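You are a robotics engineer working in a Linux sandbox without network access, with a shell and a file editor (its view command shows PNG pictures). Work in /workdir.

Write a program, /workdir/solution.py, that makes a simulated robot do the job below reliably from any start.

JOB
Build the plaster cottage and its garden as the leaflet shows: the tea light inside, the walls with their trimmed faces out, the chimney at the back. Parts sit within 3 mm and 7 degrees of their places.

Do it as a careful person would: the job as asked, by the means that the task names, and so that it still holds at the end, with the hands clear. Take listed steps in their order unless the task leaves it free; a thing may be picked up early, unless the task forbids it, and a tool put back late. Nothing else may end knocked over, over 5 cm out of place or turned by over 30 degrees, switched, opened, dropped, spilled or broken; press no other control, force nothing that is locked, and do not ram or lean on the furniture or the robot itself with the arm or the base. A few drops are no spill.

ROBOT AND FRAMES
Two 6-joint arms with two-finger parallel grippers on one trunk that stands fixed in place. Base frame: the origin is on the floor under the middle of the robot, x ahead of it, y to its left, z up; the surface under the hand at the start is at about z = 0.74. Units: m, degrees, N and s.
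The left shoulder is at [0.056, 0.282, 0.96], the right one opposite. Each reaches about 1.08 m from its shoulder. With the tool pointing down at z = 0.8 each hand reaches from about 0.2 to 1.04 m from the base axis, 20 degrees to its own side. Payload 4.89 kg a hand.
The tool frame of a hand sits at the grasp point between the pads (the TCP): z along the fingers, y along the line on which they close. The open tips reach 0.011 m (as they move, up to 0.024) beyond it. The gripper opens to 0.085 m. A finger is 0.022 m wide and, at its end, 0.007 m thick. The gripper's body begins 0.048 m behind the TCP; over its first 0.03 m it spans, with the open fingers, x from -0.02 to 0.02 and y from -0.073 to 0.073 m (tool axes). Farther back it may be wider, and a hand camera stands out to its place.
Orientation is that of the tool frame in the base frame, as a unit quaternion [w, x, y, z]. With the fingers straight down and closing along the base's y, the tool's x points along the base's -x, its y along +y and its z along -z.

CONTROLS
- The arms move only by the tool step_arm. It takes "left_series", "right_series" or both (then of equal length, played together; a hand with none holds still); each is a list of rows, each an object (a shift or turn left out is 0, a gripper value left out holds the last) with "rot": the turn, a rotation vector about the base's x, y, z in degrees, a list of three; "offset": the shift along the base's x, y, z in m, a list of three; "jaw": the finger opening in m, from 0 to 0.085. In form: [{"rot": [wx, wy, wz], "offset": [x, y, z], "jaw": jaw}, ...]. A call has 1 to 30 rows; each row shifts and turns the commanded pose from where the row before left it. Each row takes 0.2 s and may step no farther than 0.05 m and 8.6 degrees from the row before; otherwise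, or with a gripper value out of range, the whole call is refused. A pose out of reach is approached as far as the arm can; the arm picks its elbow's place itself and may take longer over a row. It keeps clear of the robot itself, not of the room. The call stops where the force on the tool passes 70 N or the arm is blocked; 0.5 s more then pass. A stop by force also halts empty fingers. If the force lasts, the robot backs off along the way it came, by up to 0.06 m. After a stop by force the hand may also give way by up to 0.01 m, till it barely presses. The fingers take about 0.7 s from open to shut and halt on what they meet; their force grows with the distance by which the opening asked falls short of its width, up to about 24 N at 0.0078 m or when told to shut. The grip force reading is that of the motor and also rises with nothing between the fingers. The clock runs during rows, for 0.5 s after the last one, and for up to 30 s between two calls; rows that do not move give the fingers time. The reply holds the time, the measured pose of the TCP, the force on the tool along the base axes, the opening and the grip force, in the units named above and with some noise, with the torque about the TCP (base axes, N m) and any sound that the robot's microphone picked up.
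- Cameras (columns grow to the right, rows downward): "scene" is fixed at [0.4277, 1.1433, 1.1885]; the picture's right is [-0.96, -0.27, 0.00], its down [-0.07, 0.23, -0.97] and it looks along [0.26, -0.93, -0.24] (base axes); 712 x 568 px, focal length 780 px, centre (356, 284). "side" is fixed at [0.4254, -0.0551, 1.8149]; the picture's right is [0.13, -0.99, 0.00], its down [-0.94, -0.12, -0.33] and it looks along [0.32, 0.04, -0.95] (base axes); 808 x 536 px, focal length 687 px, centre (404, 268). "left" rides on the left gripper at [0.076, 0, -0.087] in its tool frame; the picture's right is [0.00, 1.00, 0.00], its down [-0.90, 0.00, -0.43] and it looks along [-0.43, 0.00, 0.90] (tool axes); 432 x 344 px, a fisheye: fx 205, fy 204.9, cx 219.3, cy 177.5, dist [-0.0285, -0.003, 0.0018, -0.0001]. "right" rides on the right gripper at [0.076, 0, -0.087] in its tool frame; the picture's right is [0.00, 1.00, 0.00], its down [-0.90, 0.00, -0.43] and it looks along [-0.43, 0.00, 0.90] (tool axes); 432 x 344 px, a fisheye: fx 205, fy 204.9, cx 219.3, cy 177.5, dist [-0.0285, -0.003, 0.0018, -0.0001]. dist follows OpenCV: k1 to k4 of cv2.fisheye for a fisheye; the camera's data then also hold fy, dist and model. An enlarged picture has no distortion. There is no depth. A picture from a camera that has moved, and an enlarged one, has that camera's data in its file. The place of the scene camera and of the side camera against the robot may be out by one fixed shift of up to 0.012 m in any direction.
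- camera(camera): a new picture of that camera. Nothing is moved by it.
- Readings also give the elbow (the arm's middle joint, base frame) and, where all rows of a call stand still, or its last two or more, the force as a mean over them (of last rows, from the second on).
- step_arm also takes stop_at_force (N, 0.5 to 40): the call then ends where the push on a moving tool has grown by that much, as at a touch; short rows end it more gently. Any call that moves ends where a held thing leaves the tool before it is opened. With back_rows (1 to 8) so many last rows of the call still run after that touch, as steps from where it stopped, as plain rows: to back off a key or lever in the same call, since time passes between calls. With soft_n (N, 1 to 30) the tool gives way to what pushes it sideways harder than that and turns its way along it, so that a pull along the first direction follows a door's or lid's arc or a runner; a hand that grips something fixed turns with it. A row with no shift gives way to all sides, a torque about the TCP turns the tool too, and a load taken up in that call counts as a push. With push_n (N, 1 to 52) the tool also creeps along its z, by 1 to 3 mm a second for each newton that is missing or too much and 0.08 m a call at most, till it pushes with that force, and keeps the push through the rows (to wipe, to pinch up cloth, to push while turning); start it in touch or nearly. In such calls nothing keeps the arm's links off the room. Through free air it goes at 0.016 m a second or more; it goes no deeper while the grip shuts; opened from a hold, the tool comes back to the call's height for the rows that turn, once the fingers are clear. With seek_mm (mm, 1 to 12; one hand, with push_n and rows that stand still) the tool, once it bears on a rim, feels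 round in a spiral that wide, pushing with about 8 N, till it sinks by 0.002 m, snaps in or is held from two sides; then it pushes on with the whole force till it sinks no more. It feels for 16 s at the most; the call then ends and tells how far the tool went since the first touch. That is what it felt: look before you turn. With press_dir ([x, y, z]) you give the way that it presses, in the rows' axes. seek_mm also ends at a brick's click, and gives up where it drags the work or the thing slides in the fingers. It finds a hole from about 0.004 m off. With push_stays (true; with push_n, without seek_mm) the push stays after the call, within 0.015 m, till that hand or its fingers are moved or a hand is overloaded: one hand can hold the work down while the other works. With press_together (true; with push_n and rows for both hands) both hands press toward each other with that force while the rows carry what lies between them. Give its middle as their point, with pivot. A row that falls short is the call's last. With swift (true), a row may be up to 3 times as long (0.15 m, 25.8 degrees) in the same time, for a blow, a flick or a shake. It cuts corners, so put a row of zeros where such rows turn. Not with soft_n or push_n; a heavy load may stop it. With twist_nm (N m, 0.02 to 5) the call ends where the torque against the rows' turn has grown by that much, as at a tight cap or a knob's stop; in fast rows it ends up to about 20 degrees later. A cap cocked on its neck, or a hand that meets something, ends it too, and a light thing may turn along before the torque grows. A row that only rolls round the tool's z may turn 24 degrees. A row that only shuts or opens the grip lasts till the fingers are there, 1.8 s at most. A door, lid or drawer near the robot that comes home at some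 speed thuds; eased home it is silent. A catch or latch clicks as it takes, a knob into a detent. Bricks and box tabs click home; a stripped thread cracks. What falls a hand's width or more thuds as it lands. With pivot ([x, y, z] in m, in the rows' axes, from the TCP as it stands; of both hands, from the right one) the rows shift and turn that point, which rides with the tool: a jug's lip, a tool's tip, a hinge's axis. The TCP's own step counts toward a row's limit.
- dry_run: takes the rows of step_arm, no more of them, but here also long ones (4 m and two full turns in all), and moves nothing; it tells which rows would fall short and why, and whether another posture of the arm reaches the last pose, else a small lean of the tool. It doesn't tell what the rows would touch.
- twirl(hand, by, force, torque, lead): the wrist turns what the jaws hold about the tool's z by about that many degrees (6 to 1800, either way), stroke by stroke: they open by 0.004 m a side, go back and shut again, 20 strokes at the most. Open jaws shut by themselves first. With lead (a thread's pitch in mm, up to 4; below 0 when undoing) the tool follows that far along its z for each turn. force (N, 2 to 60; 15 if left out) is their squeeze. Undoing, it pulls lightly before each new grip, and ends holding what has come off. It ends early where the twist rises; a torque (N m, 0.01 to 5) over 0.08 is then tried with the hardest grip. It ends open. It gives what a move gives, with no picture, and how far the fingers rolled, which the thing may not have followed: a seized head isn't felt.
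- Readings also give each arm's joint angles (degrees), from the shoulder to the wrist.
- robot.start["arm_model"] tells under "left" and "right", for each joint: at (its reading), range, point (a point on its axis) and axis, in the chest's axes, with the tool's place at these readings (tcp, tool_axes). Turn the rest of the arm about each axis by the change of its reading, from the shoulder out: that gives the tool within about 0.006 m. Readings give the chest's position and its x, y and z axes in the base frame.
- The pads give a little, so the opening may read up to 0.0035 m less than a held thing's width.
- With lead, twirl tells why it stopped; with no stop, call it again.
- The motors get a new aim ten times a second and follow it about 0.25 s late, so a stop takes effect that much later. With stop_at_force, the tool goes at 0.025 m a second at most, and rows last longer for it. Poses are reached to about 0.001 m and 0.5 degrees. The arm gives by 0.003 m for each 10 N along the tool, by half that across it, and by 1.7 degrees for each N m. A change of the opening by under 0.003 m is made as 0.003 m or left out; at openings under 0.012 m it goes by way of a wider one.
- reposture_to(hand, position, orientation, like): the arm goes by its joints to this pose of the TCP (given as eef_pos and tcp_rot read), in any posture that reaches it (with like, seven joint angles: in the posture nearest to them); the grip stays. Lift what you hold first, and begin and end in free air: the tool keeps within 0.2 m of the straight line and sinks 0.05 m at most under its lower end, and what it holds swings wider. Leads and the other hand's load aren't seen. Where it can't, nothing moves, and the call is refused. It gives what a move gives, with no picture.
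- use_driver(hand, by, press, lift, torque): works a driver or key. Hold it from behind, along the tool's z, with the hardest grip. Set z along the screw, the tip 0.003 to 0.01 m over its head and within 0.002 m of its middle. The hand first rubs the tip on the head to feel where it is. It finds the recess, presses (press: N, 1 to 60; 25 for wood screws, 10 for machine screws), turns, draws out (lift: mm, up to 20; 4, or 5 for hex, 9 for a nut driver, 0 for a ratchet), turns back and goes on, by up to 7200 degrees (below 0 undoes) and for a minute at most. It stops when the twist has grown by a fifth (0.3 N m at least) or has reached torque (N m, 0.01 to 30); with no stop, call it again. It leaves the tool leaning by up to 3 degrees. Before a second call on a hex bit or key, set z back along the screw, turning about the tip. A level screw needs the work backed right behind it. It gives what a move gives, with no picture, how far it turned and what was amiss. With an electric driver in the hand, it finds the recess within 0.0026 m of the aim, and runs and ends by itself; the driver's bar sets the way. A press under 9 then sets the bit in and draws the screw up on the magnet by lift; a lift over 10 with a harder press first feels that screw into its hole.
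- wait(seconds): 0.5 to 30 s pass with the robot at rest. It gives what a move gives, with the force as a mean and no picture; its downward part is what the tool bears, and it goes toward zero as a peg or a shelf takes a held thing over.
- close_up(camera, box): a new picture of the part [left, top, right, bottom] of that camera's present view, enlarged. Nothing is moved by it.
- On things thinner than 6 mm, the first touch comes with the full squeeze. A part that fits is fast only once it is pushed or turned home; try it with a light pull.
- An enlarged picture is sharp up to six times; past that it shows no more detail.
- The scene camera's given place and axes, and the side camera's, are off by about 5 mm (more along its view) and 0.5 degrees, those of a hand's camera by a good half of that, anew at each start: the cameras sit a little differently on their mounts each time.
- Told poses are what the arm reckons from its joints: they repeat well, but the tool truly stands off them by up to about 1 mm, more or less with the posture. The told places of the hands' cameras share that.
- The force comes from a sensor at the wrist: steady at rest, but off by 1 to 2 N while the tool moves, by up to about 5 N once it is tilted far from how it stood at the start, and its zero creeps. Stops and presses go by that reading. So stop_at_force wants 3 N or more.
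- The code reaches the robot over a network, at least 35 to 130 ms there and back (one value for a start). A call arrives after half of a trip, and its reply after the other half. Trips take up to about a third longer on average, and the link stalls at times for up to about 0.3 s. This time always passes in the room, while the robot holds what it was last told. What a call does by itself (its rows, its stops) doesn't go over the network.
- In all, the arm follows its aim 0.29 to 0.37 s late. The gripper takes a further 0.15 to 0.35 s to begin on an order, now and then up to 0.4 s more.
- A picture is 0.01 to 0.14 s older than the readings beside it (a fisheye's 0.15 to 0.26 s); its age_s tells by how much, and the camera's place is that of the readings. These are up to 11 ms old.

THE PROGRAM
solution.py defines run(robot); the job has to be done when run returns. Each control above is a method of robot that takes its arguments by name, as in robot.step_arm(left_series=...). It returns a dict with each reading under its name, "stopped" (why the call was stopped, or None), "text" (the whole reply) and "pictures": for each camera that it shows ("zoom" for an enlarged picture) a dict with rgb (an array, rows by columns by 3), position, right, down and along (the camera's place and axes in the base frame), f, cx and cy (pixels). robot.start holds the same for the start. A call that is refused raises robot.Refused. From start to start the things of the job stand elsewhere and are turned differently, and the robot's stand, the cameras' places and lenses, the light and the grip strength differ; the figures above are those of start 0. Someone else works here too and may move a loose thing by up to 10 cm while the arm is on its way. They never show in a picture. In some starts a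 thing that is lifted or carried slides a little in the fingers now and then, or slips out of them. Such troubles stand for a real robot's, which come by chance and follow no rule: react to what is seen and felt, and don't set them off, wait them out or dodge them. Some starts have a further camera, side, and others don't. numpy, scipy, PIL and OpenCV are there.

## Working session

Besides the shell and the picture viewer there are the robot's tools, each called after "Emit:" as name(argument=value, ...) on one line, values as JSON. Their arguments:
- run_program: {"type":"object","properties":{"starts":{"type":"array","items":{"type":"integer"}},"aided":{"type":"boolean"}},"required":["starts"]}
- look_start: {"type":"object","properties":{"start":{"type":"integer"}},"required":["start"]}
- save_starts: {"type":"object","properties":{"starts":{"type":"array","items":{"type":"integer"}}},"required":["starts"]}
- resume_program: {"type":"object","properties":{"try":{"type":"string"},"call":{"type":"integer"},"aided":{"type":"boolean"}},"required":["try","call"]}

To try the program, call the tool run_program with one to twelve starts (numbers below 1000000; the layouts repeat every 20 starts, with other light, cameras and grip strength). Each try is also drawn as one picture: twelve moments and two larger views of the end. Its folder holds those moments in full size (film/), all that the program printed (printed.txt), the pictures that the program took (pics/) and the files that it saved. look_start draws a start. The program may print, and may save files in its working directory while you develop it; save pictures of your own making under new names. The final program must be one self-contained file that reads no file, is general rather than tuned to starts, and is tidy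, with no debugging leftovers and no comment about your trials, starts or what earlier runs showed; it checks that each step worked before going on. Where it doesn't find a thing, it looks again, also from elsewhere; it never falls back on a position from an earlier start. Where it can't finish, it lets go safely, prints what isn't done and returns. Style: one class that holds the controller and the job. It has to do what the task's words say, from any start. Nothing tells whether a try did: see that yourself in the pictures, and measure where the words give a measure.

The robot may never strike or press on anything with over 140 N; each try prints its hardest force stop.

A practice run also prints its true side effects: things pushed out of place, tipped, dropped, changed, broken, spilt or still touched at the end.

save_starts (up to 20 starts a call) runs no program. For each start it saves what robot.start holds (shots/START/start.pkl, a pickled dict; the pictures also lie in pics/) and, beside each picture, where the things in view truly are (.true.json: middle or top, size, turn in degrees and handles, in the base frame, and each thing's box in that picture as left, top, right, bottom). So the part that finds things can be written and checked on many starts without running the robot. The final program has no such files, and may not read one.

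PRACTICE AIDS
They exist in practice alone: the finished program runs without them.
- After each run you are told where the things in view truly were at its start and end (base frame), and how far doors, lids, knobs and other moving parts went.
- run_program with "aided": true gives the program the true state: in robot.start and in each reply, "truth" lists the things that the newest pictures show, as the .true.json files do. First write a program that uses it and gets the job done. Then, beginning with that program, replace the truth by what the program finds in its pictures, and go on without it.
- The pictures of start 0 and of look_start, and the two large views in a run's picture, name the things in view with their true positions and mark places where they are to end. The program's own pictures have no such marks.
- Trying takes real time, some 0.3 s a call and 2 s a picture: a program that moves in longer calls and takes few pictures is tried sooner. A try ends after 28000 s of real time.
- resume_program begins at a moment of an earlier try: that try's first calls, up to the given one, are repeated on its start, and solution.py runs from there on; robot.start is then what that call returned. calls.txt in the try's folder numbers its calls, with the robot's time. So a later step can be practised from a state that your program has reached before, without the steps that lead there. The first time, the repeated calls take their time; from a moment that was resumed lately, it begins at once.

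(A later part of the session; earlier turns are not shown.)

```bash
cd /workdir && wc -l src/* && cat mk.sh && cat src/a_geom.py src/b_models.py
```

```text
  204 src/a_geom.py
  176 src/b_models.py
  305 src/c_vision.py
  192 src/d_find.py
   98 src/e_arm.py
  127 src/f_plan.py
  204 src/h_robot.py
  197 src/i_look.py
  246 src/j_job.py
 1749 total
#!/bin/bash
cd /workdir; cat src/[a-y]_*.py $1 > solution.py; python3 -c "import solution" && wc -l solution.py
"""Builds the plaster cottage and its garden with two arms and their hand cameras.

Every thing is a small solid model. Colours say roughly where it stands and its edges say exactly
where. For each part a planner picks a hand and a grip that reach both ends of the move clear of
everything else, by way of a resting place where no single grip does.
"""
from functools import lru_cache
from itertools import permutations, product, takewhile
from types import SimpleNamespace as Record

import cv2
import numpy as np
from scipy.spatial import ConvexHull
from scipy.spatial.transform import Rotation

MM = 0.001
DEG = np.pi / 180
X, Y, UP = np.eye(3)
HANDS = ("right", "left")


# ---------------------------------------------------------------- poses (4 x 4 matrices)

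def pose(position=(0, 0, 0), turn=(0, 0, 0)):
    result = np.eye(4)
    result[:3, :3] = Rotation.from_rotvec(np.array(turn, float)).as_matrix()
    result[:3, 3] = position
    return result


def upright(x, y, z, yaw=0.0):
    return pose((x, y, z), (0, 0, yaw))


def invert(frame):
    return np.linalg.inv(frame)


def carry(frame, points):
    return np.asarray(points) @ frame[:3, :3].T + frame[:3, 3]


def shifted(frame, offset):
    return pose(offset) @ frame


def turn_between(first, second):
    """Rotation vector, in outer axes, that takes the first pose to the second."""
    return Rotation.from_matrix(second[:3, :3] @ first[:3, :3].T).as_rotvec()


def blend(first, second, share):
    result = pose(turn=turn_between(first, second) * share) @ first
    result[:3, 3] = first[:3, 3] + (second - first)[:3, 3] * share
    return result


def heading(frame):
    return np.arctan2(frame[1, 0], frame[0, 0])


def tilt_of(frame):
    return np.arccos(np.clip(frame[2, 2], -1, 1))


def way_up(tool):
    """The steepest way that leaves what lies between the pads untouched."""
    return unit(UP - tool[:3, 1] * tool[2, 1])


def wrap(angle, period=2 * np.pi):
    return (angle + period / 2) % period - period / 2


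def length(vectors):
    return np.linalg.norm(vectors, axis=-1)


def unit(vectors):
    return vectors / np.maximum(length(vectors), 1e-12)[..., None]


def pointing_down(yaw=0.0, lean=0.0):
    """Tool axes with the camera toward the robot at yaw 0; lean swings the fingers away from the camera."""
    return pose(turn=(0, 0, yaw)) @ pose(turn=(0, np.pi - lean, 0))


# ---------------------------------------------------------------- solid models (drawn in mm, kept in m)

def box(xs, ys, zs):
    return np.array(list(product(xs, ys, zs)), float)


def slab(outline, ys):
    return np.array([(x, y, z) for x, z in outline for y in ys], float)


def post(outline, zs):
    return np.array([(x, y, z) for x, y in outline for z in zs], float)


def oval(x, y, rx, ry=None, count=32):
    angles = np.arange(count) * 2 * np.pi / count
    return np.c_[x + rx * np.cos(angles), y + (ry or rx) * np.sin(angles)]


def oblong(x, y, half_x, half_y, corner=0.0):
    signs = [(1, 1), (-1, 1), (-1, -1), (1, -1)]
    steps = np.linspace(0, np.pi / 2, 7) if corner else [0.0]
    return np.array([(x + sx * (half_x - corner) + corner * np.cos(k * np.pi / 2 + a),
                      y + sy * (half_y - corner) + corner * np.sin(k * np.pi / 2 + a))
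                     for k, (sx, sy) in enumerate(signs) for a in steps])


def lathe(profile):
    return np.vstack([post(oval(0, 0, radius), [z]) for radius, z in profile])


def ring_edges(points, normal):
    """Edges (from, to, normal, normal, only as an outline) of a flat painted figure."""
    return [(a, b, normal, normal, False) for a, b in zip(points, np.roll(points, -1, axis=0))]


def hull_planes(points):
    """Rows (normal, offset) of the faces of a convex piece; negative values are inside."""
    return np.unique(np.round(ConvexHull(points).equations, 6), axis=0)


def outside(planes, points):
    """Roughly how far points lie outside a convex piece."""
    return (points @ planes[:, :3].T + planes[:, 3]).max(axis=-1)


def hull_edges(points):
    hull = ConvexHull(points)
    edges = []
    for face, (corners, neighbours) in enumerate(zip(hull.simplices, hull.neighbors)):
        for k, other in enumerate(neighbours):
            first, second = hull.equations[face, :3], hull.equations[other, :3]
            if other > face and first @ second < np.cos(DEG):
                a, b = points[np.delete(corners, k)]
                edges.append((a, b, first, second, first @ second > np.cos(40 * DEG)))
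    return edges


def sample_edges(edges, spacing):
    """Rows (point, direction, normal, normal, only as an outline) spread along the edges."""
    rows = []
    for a, b, first, second, outline_only in edges:
        a, b = np.array(a, float), np.array(b, float)
        count = max(1, round(length(b - a) / spacing))
        rows += [np.r_[a + (b - a) * (k + 0.5) / count, unit(b - a), first, second, outline_only] for k in range(count)]
    return np.array(rows).reshape(-1, 13)


def sample_faces(points, count):
    """Rows (point, normal) spread over the surface of a convex piece."""
    hull = ConvexHull(points)
    corners = points[hull.simplices]
    areas = length(np.cross(corners[:, 1] - corners[:, 0], corners[:, 2] - corners[:, 0]))
    faces = np.searchsorted(np.cumsum(areas) / areas.sum(), (np.arange(count) + 0.5) / count)
    shares = np.random.default_rng(0).dirichlet((1, 1, 1), count)
    return np.c_[np.einsum("nk,nkd->nd", shares, corners[faces]), hull.equations[faces, :3]]


def spots(points, normal):
    return np.c_[points, np.tile(normal, (len(points), 1))]


def make_solid(pieces):
    """The faces of convex pieces, with a ball round each."""
    centres = np.array([(piece.min(axis=0) + piece.max(axis=0)) / 2 for piece in pieces])
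    return Record(planes=[hull_planes(piece) for piece in pieces], centres=centres,
                  radii=np.array([length(piece - centre).max() for piece, centre in zip(pieces, centres)]))


def make_shape(pieces, spacing, colours=(), painted=(), drawn=(), hidden=(), rounded=False):
    """A model of convex pieces.

    colours names the colour of the first pieces, painted adds (colour, spots) and drawn further edges;
    the hidden pieces take up room but lend no edges, and a rounded thing shows only its outline.
    """
    planes = [hull_planes(piece) for piece in pieces]

    def on_the_surface(rows, index):
        for other, faces in enumerate(planes):
            if other != index:
                rows = rows[outside(faces, rows[:, :3]) > 0.05]
        return rows

    edges = np.vstack([on_the_surface(sample_edges(hull_edges(piece), spacing), k) for k, piece in enumerate(pieces)]
                      + [sample_edges(drawn, spacing)])
    marks = {}
    for k, colour in enumerate(colours):
        marks.setdefault(colour, []).append(on_the_surface(sample_faces(pieces[k], 160), k))
    for colour, rows in painted:
        marks.setdefault(colour, []).append(rows)
    pieces = [piece * MM for piece in (*pieces, *hidden)]
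    corners = np.vstack(pieces)
    middle = (corners.min(axis=0) + corners.max(axis=0)) / 2
    return Record(points=edges[:, :3] * MM, directions=edges[:, 3:6], first=edges[:, 6:9], second=edges[:, 9:12],
                  outline_only=(edges[:, 12] > 0) | rounded, pieces=pieces, solid=make_solid(pieces),
                  marks={colour: np.vstack(rows) * [MM, MM, MM, 1, 1, 1] for colour, rows in marks.items()},
                  corners=corners, middle=middle, radius=length(corners - middle).max())


# ---------------------------------------------------------------- the kit
# A thing's origin is the middle of its foot. A panel is wide along x and has its trimmed face toward -y;
# the base has its path toward -y, the roof its peg toward +y and the frog its eyes toward +y.

PLATE, POND, FLOOR = 16.0, 12.0, 8.0
SLOT_SIZES = {"gable": (23, 6), "wall": (19, 6), "fence": (26, 5)}
RIDGE_TOP, ROOF_SEAT, PEG = 71.0, 53.5, 34.0
LEAFLET_LEAN = 30 * DEG
FRONT = np.array([0.0, -1.0, 0.0])

# Each place of the leaflet: kind of part, then x, y, z (mm) and turn (degrees) on the base.
PLACES = {
    "tea light": ("light", 0, 28, FLOOR, 0),
    "back gable": ("heart gable", 0, 68, FLOOR, 180),
    "front gable": ("door gable", 0, -12, FLOOR, 0),
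    "left wall": ("wall", -35, 28, FLOOR, -90),
    "right wall": ("wall", 35, 28, FLOOR, 90),
    "roof": ("roof", 0, 28, ROOF_SEAT, 0),
    "chimney": ("chimney", 0, 28 + PEG, ROOF_SEAT + RIDGE_TOP, 0),
    "left tree": ("tree", -86, 52, FLOOR, 0),
    "right tree": ("tree", 86, 52, FLOOR, 0),
    "frog": ("frog", 78, -22, POND, 0),
    "toadstool": ("toadstool", -80, -22, FLOOR, 0),
    "left fence": ("fence", -52, -70, FLOOR, 0),
    "right fence": ("fence", 52, -70, FLOOR, 0),
}
RACK_SLOTS = [(size, x, y) for size, y in (("gable", 65), ("wall", 0), ("fence", -65)) for x in (56, -56)]


def base_shape():
    slots = [oblong(0, y, 23, 6) for y in (68, -12)] + [oblong(x, 28, 6, 19) for x in (-35, 35)]
    slots += [oblong(x, -70, 26, 5) for x in (-52, 52)]
    holes = slots + [oval(0, 28, 18.8), oval(-86, 52, 14.7), oval(86, 52, 14.7), oval(-80, -22, 11.7)]
    pond = oval(78, -22, 22)
    stones = [oval(1, -29, 10, 6.6), oval(-3, -46, 10.6, 7.1), oval(3, -62, 9.2, 6.1), oval(-1, -77, 9.5, 6.4)]
    drawn = [edge for figure in (*holes, pond, *stones) for edge in ring_edges(post(figure, [PLATE]), UP)]
    lawn = np.array([(x, y) for x in np.linspace(-104, 104, 20) for y in np.linspace(-78, 78, 15)])
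    for figure in (*holes, pond, *stones):
        lawn = lawn[outside(hull_planes(post(figure, (-9, 9))), post(lawn, [0])) > 2]
    painted = [("green", spots(post(lawn, [PLATE]), UP)), ("blue", spots(post(oval(78, -22, 15, count=12), [POND]), UP)),
               ("not green", spots(post([figure.mean(axis=0) for figure in (*holes, *stones)], [PLATE - 3]), UP))]
    return make_shape([post(oblong(0, 0, 115, 88, 20), (0, PLATE))], 3, painted=painted, drawn=drawn)


def rack_shape():
    wood = post([(x, y) for x in np.linspace(-93, 93, 12) for y in np.linspace(-78, 78, 10)], [PLATE])
    around = post([(x, y) for x in np.linspace(-108, 108, 13) for y in np.linspace(-93, 93, 11) if abs(x) > 100 or abs(y) > 85], [PLATE])
    drawn = [edge for size, x, y in RACK_SLOTS for edge in ring_edges(post(oblong(x, y, *SLOT_SIZES[size]), [PLATE]), UP)]
    return make_shape([post(oblong(0, 0, 100, 85, 4), (0, PLATE))], 3, drawn=drawn,
                      painted=[("wood", spots(wood, UP)), ("not wood", spots(around, UP))])


def gable_shape(door):
    body = [(-40, 8), (40, 8), (40, 58), (0, 98), (-40, 58)]
    trim = [(-35.3, 12.7), (35.3, 12.7), (35.3, 56), (0, 91.4), (-35.3, 56)]
    if door:
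        figure = ("blue", spots(slab(oval(0, 28, 7, 11, 10), [-5]), FRONT))
    else:
        figure = ("red", spots(slab([(s * x, z) for x, z in ((17, 51), (15, 44), (9, 36), (3, 31)) for s in (1, -1)], [-5]), FRONT))
    return make_shape([slab(body, (-5, 5)), box((-22, 22), (-5, 5), (0.3, 8))], 1.5, painted=[figure],
                      drawn=ring_edges(slab(trim, [-5.1]), FRONT))


def wall_shape():
    shutters = [oblong(x, 33, 5.5, 12) for x in (-18.5, 18.5)]
    blue = slab([(x, z) for x in (-21, -16, 16, 21) for z in (27, 33, 39)], [-5])
    return make_shape([box((-34, 34), (-5, 5), (8, 56)), box((-18, 18), (-5, 5), (0.3, 8))], 1.5,
                      painted=[("blue", spots(blue, FRONT))],
                      drawn=[edge for figure in shutters for edge in ring_edges(slab(figure, [-5.1]), FRONT)])


def fence_shape():
    pickets = [slab([(x - 4.5, 8), (x + 4.5, 8), (x + 4.5, 34), (x, 39), (x - 4.5, 34)], (-4, 4)) for x in range(-26, 27, 13)]
    rails = [box((-26, 26), (-4, 4), (8, 13)), box((-26, 26), (-4, 4), (24, 29)), box((-25, 25), (-4, 4), (0.3, 8))]
    return make_shape(pickets + rails, 1.2, ["grey"] * len(pickets))


def roof_shape():
    slopes = [slab([(0, 52.5), (s * 52.5, 0), (s * 57, 0), (s * 57, 4.3), (0, 61.3)], (-54, 54)) for s in (-1, 1)]
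    ridge = box((-11, 11), (-54, 54), (51, RIDGE_TOP))
    peg = box((-5, 5), (PEG - 5, PEG + 5), (RIDGE_TOP, 80))
    return make_shape([*slopes, ridge, peg], 2, ["red", "red", "red", "grey"])


def chimney_shape():
    flue = oblong(0, 0, 5.7, 5.7)
    painted = [("dark", spots(post(oblong(0, 0, 2, 2), [28]), UP)), ("grey", spots(post(oblong(0, 0, 9, 9), [28]), UP))]
    return make_shape([box((-10.5, 10.5), (-10.5, 10.5), (0.5, 22)), box((-12.4, 12.4), (-12.4, 12.4), (22, 27.7))], 1,
                      painted=painted, drawn=ring_edges(post(flue, [28]), UP))


def light_shape():
    flame = lathe([(2, 19), (4.2, 23), (4.2, 26), (2.5, 31), (0.6, 35)])
    return make_shape([flame, lathe([(18, 0), (18, 18.8)])], 1.5, ["amber", "grey"])


def tree_shape():
    crown = lathe([(12, 24), (16.5, 30), (16.5, 48), (11.5, 57), (5, 64)])
    return make_shape([crown, lathe([(14, 0), (14, 14)]), lathe([(5, 14), (5, 24)])], 1.5, ["leaf"], rounded=True)


def toadstool_shape():
    cap = lathe([(16, 20), (16, 27.5), (13, 33), (7, 36)])
    return make_shape([cap, lathe([(11, 0), (11, 12), (9, 20)])], 1.5, ["red"], rounded=True)


def frog_shape():
    outlines = [oval(0, 0, 19.2, 11.3), oval(-5.9, 10.6, 6.2, count=20), oval(5.9, 10.6, 6.2, count=20)]
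    return make_shape([post(outline, (0.3, 8.5)) for outline in outlines], 1.2, ["lime"] * 3, rounded=True,
                      hidden=[post(oval(0, 2, 16, 12, 8), (8, 12))])


def leaflet_shape():
    """The origin is the middle of the sheet's lower edge."""
    def on_sheet(points, behind=0):
        return carry(pose(turn=(-LEAFLET_LEAN, 0, 0)), slab(points, np.atleast_1d(behind)))

    facing = carry(pose(turn=(-LEAFLET_LEAN, 0, 0)), FRONT)
    lawns = [(x + dx, z + dz) for x, z in ((-148, 215), (-52, 198), (52, 204), (154, 204), (-147, 113), (53, 113), (153, 113),
                                           (-147, 23), (-20, 28), (125, 22)) for dx, dz in ((-22, 10), (0, 0), (22, 10))]
    paper = [(x, z) for x in (-100, 0, 100) for z in (95, 125, 160, 255)] + [(-50, 125), (-95, 40), (50, 40), (195, 50)]
    figures = (("pale green", lawns), ("not pale green", paper), ("red", [(115, 60), (135, 60), (-20, 60), (-142, 148)]))
    return make_shape([on_sheet(oblong(0, 154, 210, 154), (0, 2))], 6,
                      painted=[(colour, spots(on_sheet(points), facing)) for colour, points in figures])


SHAPES = {"base": base_shape(), "rack": rack_shape(), "leaflet": leaflet_shape(), "door gable": gable_shape(True),
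          "heart gable": gable_shape(False), "wall": wall_shape(), "fence": fence_shape(), "roof": roof_shape(),
          "chimney": chimney_shape(), "light": light_shape(), "tree": tree_shape(), "toadstool": toadstool_shape(),
          "frog": frog_shape()}


# ---------------------------------------------------------------- the gripper (tool axes)

PAD_HALF, WIDEST = 11 * MM, 85 * MM
CAMERA_PLACE = np.array([0.076, 0, -0.087])


def tip_reach(opening):
    """How far the finger tips reach beyond the TCP."""
    return np.sqrt(0.0575 ** 2 - (opening / 2 - 0.0057) ** 2) - 0.033


def gripper_pieces(opening):
    """Convex pieces of the hand at this opening, the two pads first."""
    inner, tip = opening / 2 / MM, tip_reach(opening) / MM
    knuckle = (61 + opening / MM * 0.1, -63 - opening / MM * 0.2)
    pad = [(side * x, tip - back) for x, back in ((8.5, 0), (11, 2.5), (11, 37.5)) for side in (1, -1)]
    outlines = [(7.5, [(inner + 7, tip - 6), (inner + 11, tip - 6), (inner + 13.5, tip - 13), (inner + 14, tip - 37), (inner + 7, tip - 37)]),
                (14, [(inner + 2, tip - 37.5), (inner + 15, tip - 35), (inner + 31, tip - 49), (inner + 31, tip - 57), (inner + 2, tip - 57)]),
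                (19.5, [(inner + 1, tip - 42), (inner + 13, tip - 42), (20, -78), (7, -78)]),
                (12, [(inner + 31, tip - 49), knuckle, (knuckle[0] - 8, knuckle[1] - 8), (30, -88), (inner + 20, tip - 52)])]
    pieces = [slab(pad, (side * inner, side * (inner + 7.5))) for side in (1, -1)]
    pieces += [np.array([(x, side * y, z) for y, z in outline for x in (-half, half)])
               for half, outline in outlines for side in (1, -1)]
    pieces += [np.vstack([box((-20, 20), (-36, 36), [-63]), post(oval(0, 0, 39, count=12), (-85, -150))]),
               post(oval(0, 0, 45, count=12), (-150, -290)), box((-62, -35), (-20, 20), (-115, -68)),
               np.vstack([box((58, 100), (-19, 19), (-114, -72)), box([35], (-6, 6), (-120, -100))])]
    return [piece * MM for piece in pieces]


@lru_cache(maxsize=None)
def gripper_model(millimetres):
    """Points on the hand's skin, and the pieces that its own camera sees."""
    pieces = gripper_pieces(millimetres * MM)
    skin = []
    for k, piece in enumerate(pieces):
        spacing = 4 * MM if k < 4 else 7 * MM if k < 10 else 14 * MM
        skin += [piece, sample_edges(hull_edges(piece), spacing)[:, :3], sample_faces(piece, int(ConvexHull(piece).area / spacing ** 2 / 2))[:, :3]]
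    return Record(skin=np.vstack(skin), solid=make_solid(pieces[:11]))


def gripper(opening):
    return gripper_model(round(min(opening, WIDEST) / MM))
```

```bash
cd /workdir && cat src/c_vision.py src/d_find.py
```

```text
# ---------------------------------------------------------------- pictures

# Hue (from, to, in degrees) and least saturation of each colour, once the table is made grey.
HUES = {"green": (88, 135, 0.22), "pale green": (60, 140, 0.10), "leaf": (112, 165, 0.30), "lime": (58, 94, 0.45),
        "red": (-22, 19, 0.42), "amber": (22, 58, 0.28), "wood": (18, 66, 0.13), "blue": (185, 240, 0.25)}


def make_view(picture, mount, balance):
    """A picture with its camera's pose; mount corrects the told pose and balance the colour cast."""
    told = np.eye(4)
    told[:3, :3] = Rotation.from_matrix(np.c_[picture["right"], picture["down"], picture["along"]]).as_matrix()
    told[:3, 3] = picture["position"]
    rgb = np.asarray(picture["rgb"], np.float32) * np.asarray(balance, np.float32)
    tones = cv2.GaussianBlur(rgb @ np.float32([[0.3, 1.0, 0.4], [0.5, -1.0, 0.4], [0.2, 0.0, -0.8]]), (0, 0), 0.8)
    slopes = [cv2.Scharr(tones, cv2.CV_32F, *order, scale=1 / 32) for order in ((1, 0), (0, 1))]
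    grain = float(np.median(length(np.dstack(slopes))))
    return Record(rgb=rgb, told=told, camera=told @ mount, slopes=slopes, grain=max(grain, 0.35), masks={},
                  hsv=cv2.cvtColor(cv2.GaussianBlur(rgb, (0, 0), 0.8), cv2.COLOR_RGB2HSV),
                  size=np.array(rgb.shape[1::-1]), focal=np.array([picture["f"], picture.get("fy", picture["f"])]),
                  centre=np.array([picture["cx"], picture["cy"]]) - 0.5,
                  bend=np.array(picture["dist"]) if picture.get("model") == "fisheye" else None)


def bent(angles, bend):
    return angles * np.polyval([*bend[::-1], 1], angles ** 2)


def project(view, points):
    local = carry(invert(view.camera), points)
    if view.bend is None:
        flat = local[..., :2] / np.maximum(local[..., 2:], 1e-4)
    else:
        flat = unit(local[..., :2]) * bent(np.arctan2(length(local[..., :2]), local[..., 2]), view.bend)[..., None]
    return flat * view.focal + view.centre


def rays(view, pixels):
    flat = (np.asarray(pixels, float) - view.centre) / view.focal
    if view.bend is None:
        angles = np.arctan(length(flat))
    else:
        angles = length(flat)
        for _ in range(8):
            angles = angles + length(flat) - bent(angles, view.bend)
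    return np.concatenate([unit(flat) * np.sin(angles)[..., None], np.cos(angles)[..., None]], -1) @ view.camera[:3, :3].T


def on_level(view, pixels, height):
    """Where the rays of the pixels meet a level plane."""
    ways = rays(view, pixels)
    return view.camera[:3, 3] + ways * ((height - view.camera[2, 3]) / np.minimum(ways[..., 2:], -1e-3))


def in_view(view, pixels, border=2):
    return ((pixels > border) & (pixels < view.size - 1 - border)).all(axis=-1)


def read(image, pixels):
    """Values of an image at a table of pixels."""
    return cv2.remap(image, np.asarray(pixels, np.float32), None, cv2.INTER_LINEAR, borderMode=cv2.BORDER_REPLICATE)


def colour_mask(view, colour):
    """From 0 to 1, how well each pixel has the colour."""
    if colour not in view.masks:
        hue, saturation, value = cv2.split(view.hsv)
        if colour.startswith("not "):
            mask = 1 - colour_mask(view, colour[4:])
        elif colour == "dark":
            mask = np.clip((0.55 - value / cv2.dilate(value, np.ones((3, 3)), iterations=20)) / 0.15, 0, 1)
        elif colour == "grey":
            mask = np.clip((0.30 - saturation) / 0.08, 0, 1) * np.clip((value - 55) / 20, 0, 1)
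        else:
            low, high, least = HUES[colour]
            inside = (high - low) / 2 - np.abs(wrap(hue - (low + high) / 2, 360))
            mask = np.clip(inside / 6 + 0.5, 0, 1) * np.clip((saturation / least - 0.75) * 2, 0, 1) * (value > 25)
        view.masks[colour] = mask.astype(np.float32)
    return view.masks[colour]


def covered(eye, points, planes, margin):
    """Which points a convex piece, grown by the margin, hides from the eye."""
    at_point = points @ planes[:, :3].T + planes[:, 3] - margin
    change = (eye - points) @ planes[:, :3].T
    crossing = -at_point / np.where(np.abs(change) < 1e-9, 1e-9, change)
    enter = np.where(change < -1e-9, crossing, 0).max(axis=1)
    leave = np.where(change >= -1e-9, crossing, 1).min(axis=1)
    return enter < np.minimum(leave, 1)


def unhidden(view, points, blockers):
    """Which points are in the picture, behind neither the fingers nor a blocker (pose, solid, margin)."""
    seen = in_view(view, project(view, points))
    ways = unit(points - view.camera[:3, 3])
    for frame, solid, margin in (view.fingers, *blockers):
        centres = carry(frame, solid.centres) - view.camera[:3, 3]
        close = length(centres) ** 2 - np.maximum(ways @ centres.T, 0) ** 2 < (solid.radii + 2 * abs(margin)) ** 2
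        back = invert(frame)
        for k in np.flatnonzero(close.any(axis=0)):
            chosen = np.flatnonzero(close[:, k] & seen)
            seen[chosen] = ~covered(carry(back, view.camera[:3, 3]), carry(back, points[chosen]), solid.planes[k], margin)
    return seen


def colour_scores(view, shape, frames, blockers=(), colours=None):
    """For each of the shape's colours and each pose, how well its spots lie on that colour in the picture."""
    frames = np.asarray(frames)
    scores = []
    for colour in colours or shape.marks:
        marks = shape.marks[colour]
        points = marks[:, :3] @ frames[:, :3, :3].transpose(0, 2, 1) + frames[:, None, :3, 3]
        normals = marks[:, 3:] @ frames[:, :3, :3].transpose(0, 2, 1)
        seen = (unit(view.camera[:3, 3] - points) * normals).sum(axis=-1) > 0.15
        seen[seen] = unhidden(view, points[seen], blockers)
        hits = (read(colour_mask(view, colour), project(view, points)) * seen).sum(axis=1)
        scores.append((hits + 0.05) / (seen.sum(axis=1) + 0.1))
    return np.array(scores)


# ---------------------------------------------------------------- fitting a shape to the edges in a picture

INDEPENDENT_SAMPLES = 30
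USUAL_SLIDE = np.array([1.2 * MM, 4 * MM, 1.5 * DEG])


def visible_edges(view, shape, frame, blockers, wanted=True):
    """The shape's edge samples that the view shows: their points, pixels and normals in the picture."""
    toward = unit(carry(invert(frame), view.camera[:3, 3]) - shape.points)
    first, second = (toward * shape.first).sum(axis=1), (toward * shape.second).sum(axis=1)
    chosen = np.flatnonzero(np.where(shape.outline_only, first * second < 0, np.maximum(first, second) > 0.03) & wanted)
    own = [(frame, shape.solid, -0.1 * MM)] if len(shape.pieces) > 1 else []
    chosen = chosen[unhidden(view, carry(frame, shape.points[chosen]), [*own, *blockers])]
    points = carry(frame, shape.points[chosen])
    pixels = project(view, points)
    along = project(view, points + shape.directions[chosen] @ frame[:3, :3].T * MM) - pixels
    scale = view.focal[0] * MM / length(points - view.camera[:3, 3])
    keep = length(along) > 0.25 * scale
    return points[keep], pixels[keep], unit(along[keep])[:, ::-1] * [1, -1]


def edge_peaks(view, pixels, normals, reach):
    """Offsets and strengths (0 to 1) of the picture's edges along each normal, one column for each pixel step."""
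    steps = np.arange(-reach - 3, reach + 4)
    at = pixels[:, None] + steps[None, :, None] * normals[:, None]
    beside = normals[:, None, ::-1] * [1.5, -1.5]
    dx, dy = (sum(read(slope, at + k * beside) for k in (-1, 0, 1)) / 3 for slope in view.slopes)
    nx, ny = normals[:, None, :1], normals[:, None, 1:]
    across, along = length(dx * nx + dy * ny), length(dy * nx - dx * ny)
    before, here, after = across[:, 2:-4], across[:, 3:-3], across[:, 4:-2]
    sharp = here - np.minimum(across[:, :-6], across[:, 6:]) - view.grain
    peak = (here >= before) & (here > after) & (here > 2 * along[:, 3:-3]) & (sharp > 0) & in_view(view, at[:, 3:-3])
    offsets = steps[3:-3] + 0.5 * (before - after) / np.minimum(before - 2 * here + after, -1e-6) * peak
    return offsets, np.where(peak, sharp / (np.abs(sharp) + 3 * view.grain), 0)


def motion(view, points, pixels, normals, pivot):
    """Pixels by which each edge sample moves across its edge, for each shift and turn in the pivot's axes."""
    axes = pivot[:3, :3].T
    ways = [np.broadcast_to(axis, points.shape) for axis in axes] + [np.cross(axis, points - pivot[:3, 3]) for axis in axes]
    return np.stack([((project(view, points + 1e-5 * way) - pixels) * normals).sum(axis=1) / 1e-5 for way in ways], axis=1)


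def nearest_peaks(offsets, strengths, expected, width):
    """For each sample the offset of its likeliest edge, and a weight that fades with the distance."""
    weights = strengths * np.exp(-0.5 * ((offsets - expected[:, None]) / width) ** 2)
    best = weights.argmax(axis=1)[:, None]
    return np.take_along_axis(offsets, best, 1)[:, 0], np.take_along_axis(weights, best, 1)[:, 0]


def best_guess(offsets, strengths, moves, spans):
    """Of many changes within the spans, the one that lays most samples on edges."""
    count = min(5000, 25 ** len(spans))
    guesses = np.random.default_rng(0).uniform(-1, 1, (count, len(spans))) * spans
    guesses[0] = 0
    width = max(1.0, 0.7 * float(np.sqrt(((moves * spans) ** 2).sum(axis=1).mean())) / count ** (1 / len(spans)))
    reach = offsets.shape[1] // 2
    worth = np.zeros_like(strengths)
    for step in range(-int(2.5 * width) - 1, int(2.5 * width) + 2):
        worth = np.maximum(worth, np.roll(strengths, step, axis=1) * np.exp(-0.5 * (step / width) ** 2))
    columns = np.clip(np.rint(guesses @ moves.T).astype(int) + reach, 0, 2 * reach)
    scores = worth[np.arange(len(moves)), columns].mean(axis=1) * (1 - 0.03 * ((guesses / spans) ** 2).mean(axis=1))
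    return guesses[scores.argmax()], width


def fit(views, shape, start, spans, blockers=(), pivot=None):
    """The pose near start at which the shape's edges lie on those in the views.

    spans gives how far it may shift and turn along the pivot's axes (upright through the shape if left out);
    a span of 0 locks that freedom. share tells how much of the visible edge was found.
    """
    spans = np.array(spans, float)
    free = spans > 0
    pivot = pose(carry(start, shape.middle)) if pivot is None else pivot
    change = np.zeros(6)
    found = Record(pose=start)
    for scope in (1, 0.3, 0, 0):
        edges = [(view, *visible_edges(view, shape, found.pose, blockers)) for view in views]
        edges = [entry for entry in edges if len(entry[1]) >= 12]
        if not edges:
            return Record(pose=start, share=0.0, count=0, change=np.zeros(6))
        moves = np.vstack([motion(*entry, pivot @ pose(change[:3])) for entry in edges])[:, free]
        reach = int(min(80, np.percentile(np.abs(moves) @ spans[free], 90) * scope)) + 4
        offsets, strengths = np.concatenate([edge_peaks(view, pixels, normals, reach) for view, _, pixels, normals in edges], axis=1)
        step, width = best_guess(offsets, strengths, moves, spans[free] * scope) if scope else (np.zeros(free.sum()), 1.0)
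        prior = np.diag((2 / spans[free]) ** 2) * len(moves) / INDEPENDENT_SAMPLES
        for width in (1.5 * width, width, max(0.9, width / 2), max(0.9, width / 2)):
            target, weights = nearest_peaks(offsets, strengths, moves @ step, width)
            step = np.linalg.solve((moves.T * weights) @ moves + prior, (moves.T * weights) @ target - prior @ change[free])
        change[free] += step
        target, weights = nearest_peaks(offsets, strengths, moves @ step, 1.5)
        found = Record(pose=pivot @ pose(change[:3], change[3:]) @ invert(pivot) @ start, change=change,
                       share=float(np.minimum(weights / 0.5, 1).mean()), count=len(moves))
    return found


def steps_along(profile):
    """Places and strengths (0 to 1) of the sharp steps in a row of colours."""
    slope = length(np.gradient(cv2.GaussianBlur(np.log(profile + 15), (1, 0), 0, sigmaY=0.8), axis=0))
    before, here, after = slope[2:-4], slope[3:-3], slope[4:-2]
    sharp = here - np.maximum(np.minimum(slope[:-6], slope[6:]), np.median(slope))
    peaks = np.flatnonzero((here >= before) & (here > after) & (sharp > 0.35 * here))
    places = peaks + 3 + 0.5 * (before - after)[peaks] / (before - 2 * here + after)[peaks]
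    return places, sharp[peaks] / (sharp[peaks] + 0.012)


def fit_edge_on(view, shape, start, pads):
    """The pose of a panel that may have slid and turned between the pads, seen edge on.

    Its corners show as steps in the colours along its edge, and no other step may lie between them.
    """
    middles = (np.abs(shape.directions[:, 1]) > 0.9) & (np.abs(shape.points[:, 1]) < 0.1 * MM)
    corners = carry(invert(pads), visible_edges(view, shape, start, (), middles)[0])
    eye = carry(invert(pads), view.camera[:3, 3]) * [1, 0, 1]

    def bearings(changes):
        dx, dz, turn = changes.T[..., None]
        x, z = corners[:, 0], corners[:, 2]
        return np.arctan2(x * np.cos(turn) + z * np.sin(turn) + dx - eye[0], z * np.cos(turn) - x * np.sin(turn) + dz - eye[2]) * view.focal[0]

    if len(corners) < 2:
        return Record(pose=start, share=0.0, change=np.zeros(3))
    corners = corners[np.argsort(bearings(np.zeros(3)))]
    known = bearings(np.zeros(3))
    line = np.arange(known[0] - 0.2 * view.focal[0], known[-1] + 0.2 * view.focal[0])
    ways = np.c_[np.sin(line / view.focal[0]), 0 * line, np.cos(line / view.focal[0])]
    strip = eye + (np.interp(line, known, length(corners - eye))[:, None] * ways)[:, None] + box([0], np.linspace(-2.2, 2.2, 11), [0]) * MM
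    places, strengths = steps_along(read(view.rgb, project(view, carry(pads, strip))).mean(axis=1))
    places += line[0]
    fine = np.arange(line[0], line[-1], 0.25)
    worth = (strengths * np.exp(-0.5 * ((fine[:, None] - places) / 1.3) ** 2)).max(axis=1, initial=0)
    passed = np.r_[0, np.cumsum(strengths ** 2)]
    changes = box(np.linspace(-8, 8, 49), np.linspace(-6, 10, 41), np.linspace(-8, 8, 41)) * [MM, MM, DEG]
    at = np.sort(bearings(changes), axis=1)
    strays = np.maximum(passed[np.searchsorted(places, at[:, 1:] - 3)] - passed[np.searchsorted(places, at[:, :-1] + 3)], 0)
    scores = np.interp(at, fine, worth).sum(axis=1) - 0.7 * strays.sum(axis=1) - 0.16 * length(changes / USUAL_SLIDE)
    change = changes[scores.argmax()]
    for _ in range(3):
        at = bearings(change)
        moves = (bearings(change + np.eye(3) * 1e-6) - at).T / 1e-6
        target, weights = nearest_peaks(np.r_[places, 0] - at[:, None], np.r_[strengths, 0], np.zeros(len(at)), 1.5)
        prior = np.diag(0.25 / USUAL_SLIDE ** 2)
        change = change + np.linalg.solve((moves.T * weights) @ moves + prior, (moves.T * weights) @ target - prior @ change)
    return Record(pose=pads @ pose((change[0], 0, change[1]), (0, change[2], 0)) @ invert(pads) @ start, change=change,
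                  share=float(np.minimum(weights / 0.5, 1).mean()))


def calibrate(views, shape, frame, mount, table, blockers):
    """The camera's true seat on its hand, and the shape's pose, from several views of it standing on the table."""
    prior = np.diag(1 / np.array([3 * MM] * 3 + [0.4 * DEG] * 3 + [0.05, 0.05, 1.0 * MM, 1e-6, 1e-6, 0.2]) ** 2)
    sightings = []
    for view in views:
        view.camera = view.told @ mount
        seen = fit([view], shape, frame, [9 * MM, 9 * MM, 5 * MM, 0, 0, 2 * DEG], blockers).pose
        seen = fit([view], shape, seen, [1.5 * MM, 1.5 * MM, 3 * MM, DEG, DEG, DEG / 2], blockers)
        if seen.share > 0.4:
            points, pixels, normals = visible_edges(view, shape, seen.pose, blockers)
            target, weights = nearest_peaks(*edge_peaks(view, pixels, normals, 4), np.zeros(len(points)), 1.0)
            sightings.append((view, carry(invert(seen.pose), points), pixels + normals * target[:, None], normals, weights))
    for _ in range(4 if sightings else 0):
        known = np.r_[mount[:3, 3], turn_between(np.eye(4), mount), 0, 0, frame[2, 3] - table, np.cross(UP, frame[:3, 2])[:2], 0]
        matrix, side = prior.copy(), -prior @ known
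        for view, local, goal, normals, weights in sightings:
            view.camera = view.told @ mount
            points = carry(frame, local)
            pixels = project(view, points)
            moves = np.c_[-motion(view, points, pixels, normals, view.camera), motion(view, points, pixels, normals, pose(frame[:3, 3]))]
            weights = weights * 150 / weights.sum()
            matrix += (moves.T * weights) @ moves
            side += (moves.T * weights) @ ((goal - pixels) * normals).sum(axis=1)
        step = np.linalg.solve(matrix, side)
        mount = mount @ pose(step[:3], step[3:6])
        frame = pose(frame[:3, 3] + step[6:9], step[9:]) @ pose(-frame[:3, 3]) @ frame
    return mount, frame, len(sightings)


def colour_balance(view, table, tint):
    """Gains for red, green and blue that give the table its usual tint."""
    pixels = project(view, box(np.linspace(0.58, 1.0, 22), np.linspace(-0.55, 0.55, 56), [table]))
    colours = read(view.rgb, pixels[in_view(view, pixels, 30)][None])[0]
    colours = colours[(colours.min(axis=1) > 50) & (colours.max(axis=1) < 250)]
    if len(colours) < 50:
        return np.ones(3)
    return tint / np.median(colours / colours[:, 1:2], axis=0)


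# ---------------------------------------------------------------- finding things

# What gives each kind away: a colour, its height (mm) and the least and most area of its patch (mm squared).
CLUES = {"base": ("green", 16, 9000, 60000), "rack": ("wood", 25, 9000, 80000), "leaflet": ("red", 52, 600, 4000),
         "roof": ("red", 40, 3000, 22000), "tree": ("leaf", 42, 400, 2400), "toadstool": ("red", 30, 300, 1500),
         "frog": ("lime", 8, 250, 1500), "light": ("amber", 26, 8, 250), "chimney": ("dark", 25, 30, 400)}
# The least turn after which a kind looks the same again; 0 for round ones.
PERIODS = {"light": 0, "tree": 0, "toadstool": 0, "chimney": 90 * DEG, "rack": 180 * DEG}
STANDING = 5 * DEG
# The tilts (degrees, about its x) at which a kind lies on its side, and others at which it may come to rest.
PANEL_TILTS = ((90, -90), (0, 15, -15, 35, -35, 55, -55, 72, -72, 105, -105))
TILTS = {"door gable": PANEL_TILTS, "heart gable": PANEL_TILTS, "wall": PANEL_TILTS, "fence": PANEL_TILTS,
         "roof": ((), (0, 15, -15)), "chimney": ((85,), (0, 45, 180)), "light": ((90,), (0, 25)),
         "tree": ((93,), (0, 25, 70, 115)), "toadstool": ((76,), (0, 25, 50, 105, 180)), "frog": ((), (0, 25, -25, 180))}


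def period(kind):
    return PERIODS.get(kind, 360 * DEG)


def patches(view, colour, height, least, most):
    """Where patches of the colour with a fitting area lie, taken to be at that height."""
    mask = (colour_mask(view, colour) > 0.5).astype(np.uint8)
    _, _, figures, middles = cv2.connectedComponentsWithStats(mask)
    corners = on_level(view, middles[1:, None] + [(0, 0), (1, 0), (0, 1)], height)
    slant = np.abs(rays(view, middles[1:])[:, 2])
    areas = figures[1:, 4] * length(np.cross(corners[:, 1] - corners[:, 0], corners[:, 2] - corners[:, 0])) * slant
    return corners[(areas > least) & (areas < most) & (slant > 0.3), 0]


def scan(view, shape, colours, anchor, point, yaws, reach):
    """For each yaw the upright pose with the best colours that has the shape's anchor near the point; best first."""
    frames = np.array([shifted(upright(0, 0, 0, yaw) @ pose(-anchor), point) for yaw in yaws])
    for scope in (reach, reach / 3):
        steps = np.linspace(-scope, scope, 7)
        offsets = box(steps, steps, [0])
        tried = np.repeat(frames[:, None], len(offsets), axis=1)
        tried[..., :3, 3] += offsets
        scores = colour_scores(view, shape, tried.reshape(-1, 4, 4), (), colours).mean(axis=0).reshape(len(frames), -1)
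        weights = np.exp((scores - scores.max(axis=1, keepdims=True)) / 0.01)
        frames[:, :3, 3] += weights @ offsets / weights.sum(axis=1, keepdims=True)
    best = scores.max(axis=1)
    return [frames[k] for k in np.argsort(-best) if best[k] > max(0.5, best.max() - 0.1)]


def rate(views, shape, found, blockers):
    """Adds to a fit its merit, from 0 to 1 for edges and colours together, and the part of the shape that is in plain sight."""
    scores = np.mean([colour_scores(view, shape, [found.pose], blockers) for view in views], axis=0)
    found.merit = found.share * (scores.mean() + scores.min()) / 2
    found.whole = np.mean([unhidden(view, carry(found.pose, shape.points[::3]), blockers) for view in views])
    return found


def judge(view, kind, frame, shift, turn, blockers):
    """Fits and rates a thing that may have slid and turned on its level."""
    spans = [shift, shift, 0, 0, 0, turn if period(kind) or tilt_of(frame) > STANDING else 0]
    return rate([view], SHAPES[kind], fit([view], SHAPES[kind], frame, spans, blockers), blockers)


def search(view, kind, table, blockers, wanted):
    """Things of this kind that stand on the table in the view, best first; wanted tells where to consider them."""
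    colour, height, least, most = CLUES[kind]
    shape, results = SHAPES[kind], []
    anchor = np.array([0.125, 0.03, height * MM] if kind == "leaflet" else [0, 0, height * MM])
    step = 30 * DEG if shape.radius < 0.1 else 15 * DEG
    yaws = np.arange(0, period(kind) or step, step)
    colours = [colour] if kind == "roof" else None
    for point in filter(wanted, patches(view, colour, table + height * MM, least * MM ** 2, most * MM ** 2)):
        frames = scan(view, shape, colours, anchor, point, yaws, min(shape.radius / 3, 0.045))
        tries = [judge(view, kind, frame, min(shape.radius / 5, 0.02), step * 0.7, blockers) for frame in frames[:8]]
        results += sorted(tries, key=lambda found: -found.merit)[:1]
    return sorted(results, key=lambda found: -found.merit)


def rack_contents(view, frame, blockers):
    """The rack's pose, turned the right way round, and the kind and fit of the panel in each slot."""
    options = []
    for rack, gables in product((frame, frame @ upright(0, 0, 0, np.pi)), permutations(("door gable", "heart gable"))):
        kinds = (*gables, "wall", "wall", "fence", "fence")
        slots = [rack @ upright(x * MM, y * MM, FLOOR * MM) for _, x, y in RACK_SLOTS]
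        panels = []
        for k, (kind, slot) in enumerate(zip(kinds, slots)):
            others = [(slots[j], SHAPES[kinds[j]].solid, 2 * MM) for j in range(len(slots)) if j != k]
            tries = [judge(view, kind, slot @ upright(0, 0, 0, yaw), 2 * MM, 2 * DEG, blockers + others)
                     for yaw in ((0,) if kind == "fence" else (0, np.pi))]
            panels.append((kind, max(tries, key=lambda found: found.merit)))
        options.append((sum(found.merit for _, found in panels), rack, panels))
    return max(options, key=lambda option: option[0])[1:]


def table_end(view, table):
    """The y of the straight dark step where the table ends on the right, or None."""
    ys = np.arange(-0.45, -1.1, -0.003)
    points = box(np.linspace(0.66, 1.16, 40), ys, [table])
    brightness = np.log(read(view.rgb, project(view, points).reshape(40, -1, 2)).mean(axis=2) + 10)
    seen = unhidden(view, points, ()).reshape(40, -1)
    steps = np.median((brightness[:, :-4] - brightness[:, 4:]) * (seen[:, :-4] & seen[:, 4:]), axis=0)
    return ys[steps.argmax() + 2] if steps.max() > 0.06 else None


# ---------------------------------------------------------------- finding a part that has fallen

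HUNT_RADIUS, HUNT_PIXEL, HUNT_BORDER, DIRECTIONS = 0.12, 1.2 * MM, 56, 8


def tipped(kind, tilt):
    """The pose of a part that rests on the origin, tilted by so many degrees."""
    frame = pose(turn=(tilt * DEG, 0, 0))
    return shifted(frame, -np.r_[carry(frame, SHAPES[kind].middle)[:2], carry(frame, SHAPES[kind].corners)[:, 2].min()])


def plumb_view(view, centre):
    """The view as a camera in the same place would take it straight down, framing the hunt round the centre."""
    half, offset = round(HUNT_RADIUS / HUNT_PIXEL) + HUNT_BORDER, (view.camera[:3, 3] - centre) / HUNT_PIXEL
    steps = np.arange(-half, half + 1) * HUNT_PIXEL
    rgb = read(view.rgb, project(view, centre + steps[:, None, None] * X + steps[None, :, None] * Y))
    plumb = make_view({"rgb": rgb, "position": view.camera[:3, 3], "right": Y, "down": X, "along": -UP, "f": offset[2],
                       "cx": half + 0.5 + offset[1], "cy": half + 0.5 + offset[0]}, np.eye(4), 1)
    plumb.fingers = view.fingers
    return plumb


def edge_map(view, angle):
    """From 0 to 1, how near each pixel lies to an edge whose normal has this angle."""
    dx, dy = view.slopes
    across, along = length(dx * np.cos(angle) + dy * np.sin(angle)), length(dy * np.cos(angle) - dx * np.sin(angle))
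    strength = np.maximum(across - 2 * view.grain, 0) / (across + 3 * view.grain) * (across > 2.5 * along)
    return cv2.GaussianBlur(cv2.dilate(strength, np.ones((3, 3))), (0, 0), 1.2)


def likely_poses(view, kind, centre, blockers, count=24):
    """Distinct poses round the centre, of any tilt, at which a part would give edges and colours like those in the view."""
    shape, view = SHAPES[kind], plumb_view(view, centre + UP * 0.02)
    pixels = np.dstack(np.meshgrid(*map(np.arange, view.size))).reshape(-1, 2)
    free = unhidden(view, on_level(view, pixels, centre[2] + 0.02), blockers).reshape(view.size)
    maps = [edge_map(view, k * np.pi / DIRECTIONS) for k in range(DIRECTIONS)] + [colour_mask(view, colour) for colour in shape.marks]
    span = len(free) - 2 * HUNT_BORDER
    windows = np.lib.stride_tricks.sliding_window_view(np.float32(maps) * free, (span, span), axis=(1, 2))[..., ::2, ::2]

    def response(layers, pixels):
        columns, rows = np.clip(np.rint(pixels).astype(int) - span // 2, 0, 2 * HUNT_BORDER).T
        return windows[layers, rows, columns].mean(axis=0)

    tries = []
    for tilt in sum(TILTS[kind], ()):
        for yaw in np.arange(0, (2 * np.pi if tilt % 180 else period(kind)) or DEG, 5 * MM / shape.radius):
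            frame = upright(*centre + UP * FLOOR * MM, yaw) @ tipped(kind, tilt)
            _, pixels, normals = visible_edges(view, shape, frame, ())
            every = slice(0, None, len(pixels) // 100 + 1)
            layers = np.rint(np.arctan2(normals[:, 1], normals[:, 0]) * DIRECTIONS / np.pi).astype(int) % DIRECTIONS
            scores = response(layers[every], pixels[every])
            for layer, marks in enumerate(shape.marks.values(), DIRECTIONS):
                points = carry(frame, marks[:, :3])
                facing = (unit(view.camera[:3, 3] - points) * (marks[:, 3:] @ frame[:3, :3].T)).sum(axis=1) > 0.3
                scores *= 0.5 + 0.5 * response(layer, project(view, points[facing][:30])) if facing.any() else 0.9
            row, column = np.unravel_index(scores.argmax(), scores.shape)
            middle = carry(frame, shape.middle)
            found = on_level(view, project(view, middle) + 2 * np.array([column, row]) - span // 2, middle[2])
            tries.append((scores.max(), shifted(frame, found - middle)))
    chosen = []
    for _, frame in sorted(tries, key=lambda entry: -entry[0]):
        corners = carry(frame, shape.corners)
        if len(chosen) < count and all(length(corners - carry(other, shape.corners)).mean() > shape.radius / 5 for other in chosen):
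            chosen.append(frame)
    return chosen


def hunt(views, kind, frames, blockers):
    """The best fit to all the views of a part that is free to shift and turn from any of these poses."""
    shape, results = SHAPES[kind], []
    for frame in frames:
        middle = carry(frame, shape.middle)
        ray = unit(views[0].camera[:3, 3] - middle)
        frame = fit(views, shape, frame, [2 * MM, 2 * MM, 14 * MM, 0, 0, 0], blockers, pose(middle, np.cross(UP, ray))).pose
        spans = [3 * MM] * 3 + [12 * DEG, 12 * DEG, 12 * DEG * bool(period(kind))]
        found = rate(views, shape, fit(views, shape, frame, spans, blockers, frame @ pose(shape.middle)), blockers)
        found.merit *= min(1.0, found.whole / 0.7)
        results.append(found)
    return max(results, key=lambda found: found.merit)


def squared_up(kind, frame, table):
    """A fitted pose with its x made level where the part's symmetry allows, and plumb on a known level where it nearly is."""
    if tilt_of(frame) > STANDING:
        turns = np.arange(0, 2 * np.pi, period(kind) or DEG / 2)
        return min((frame @ upright(0, 0, 0, turn) for turn in turns), key=lambda turned: -turned[2, 1])
    levels = table + np.array([0, PLATE, *(place[3] for place in PLACES.values() if place[0] == kind)]) * MM
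    level = levels[np.abs(levels - frame[2, 3]).argmin()]
    middle = carry(frame, SHAPES[kind].middle)
    return upright(*middle[:2], level if abs(level - frame[2, 3]) < 3 * MM else frame[2, 3], heading(frame)) @ pose(-SHAPES[kind].middle * (X + Y))
```

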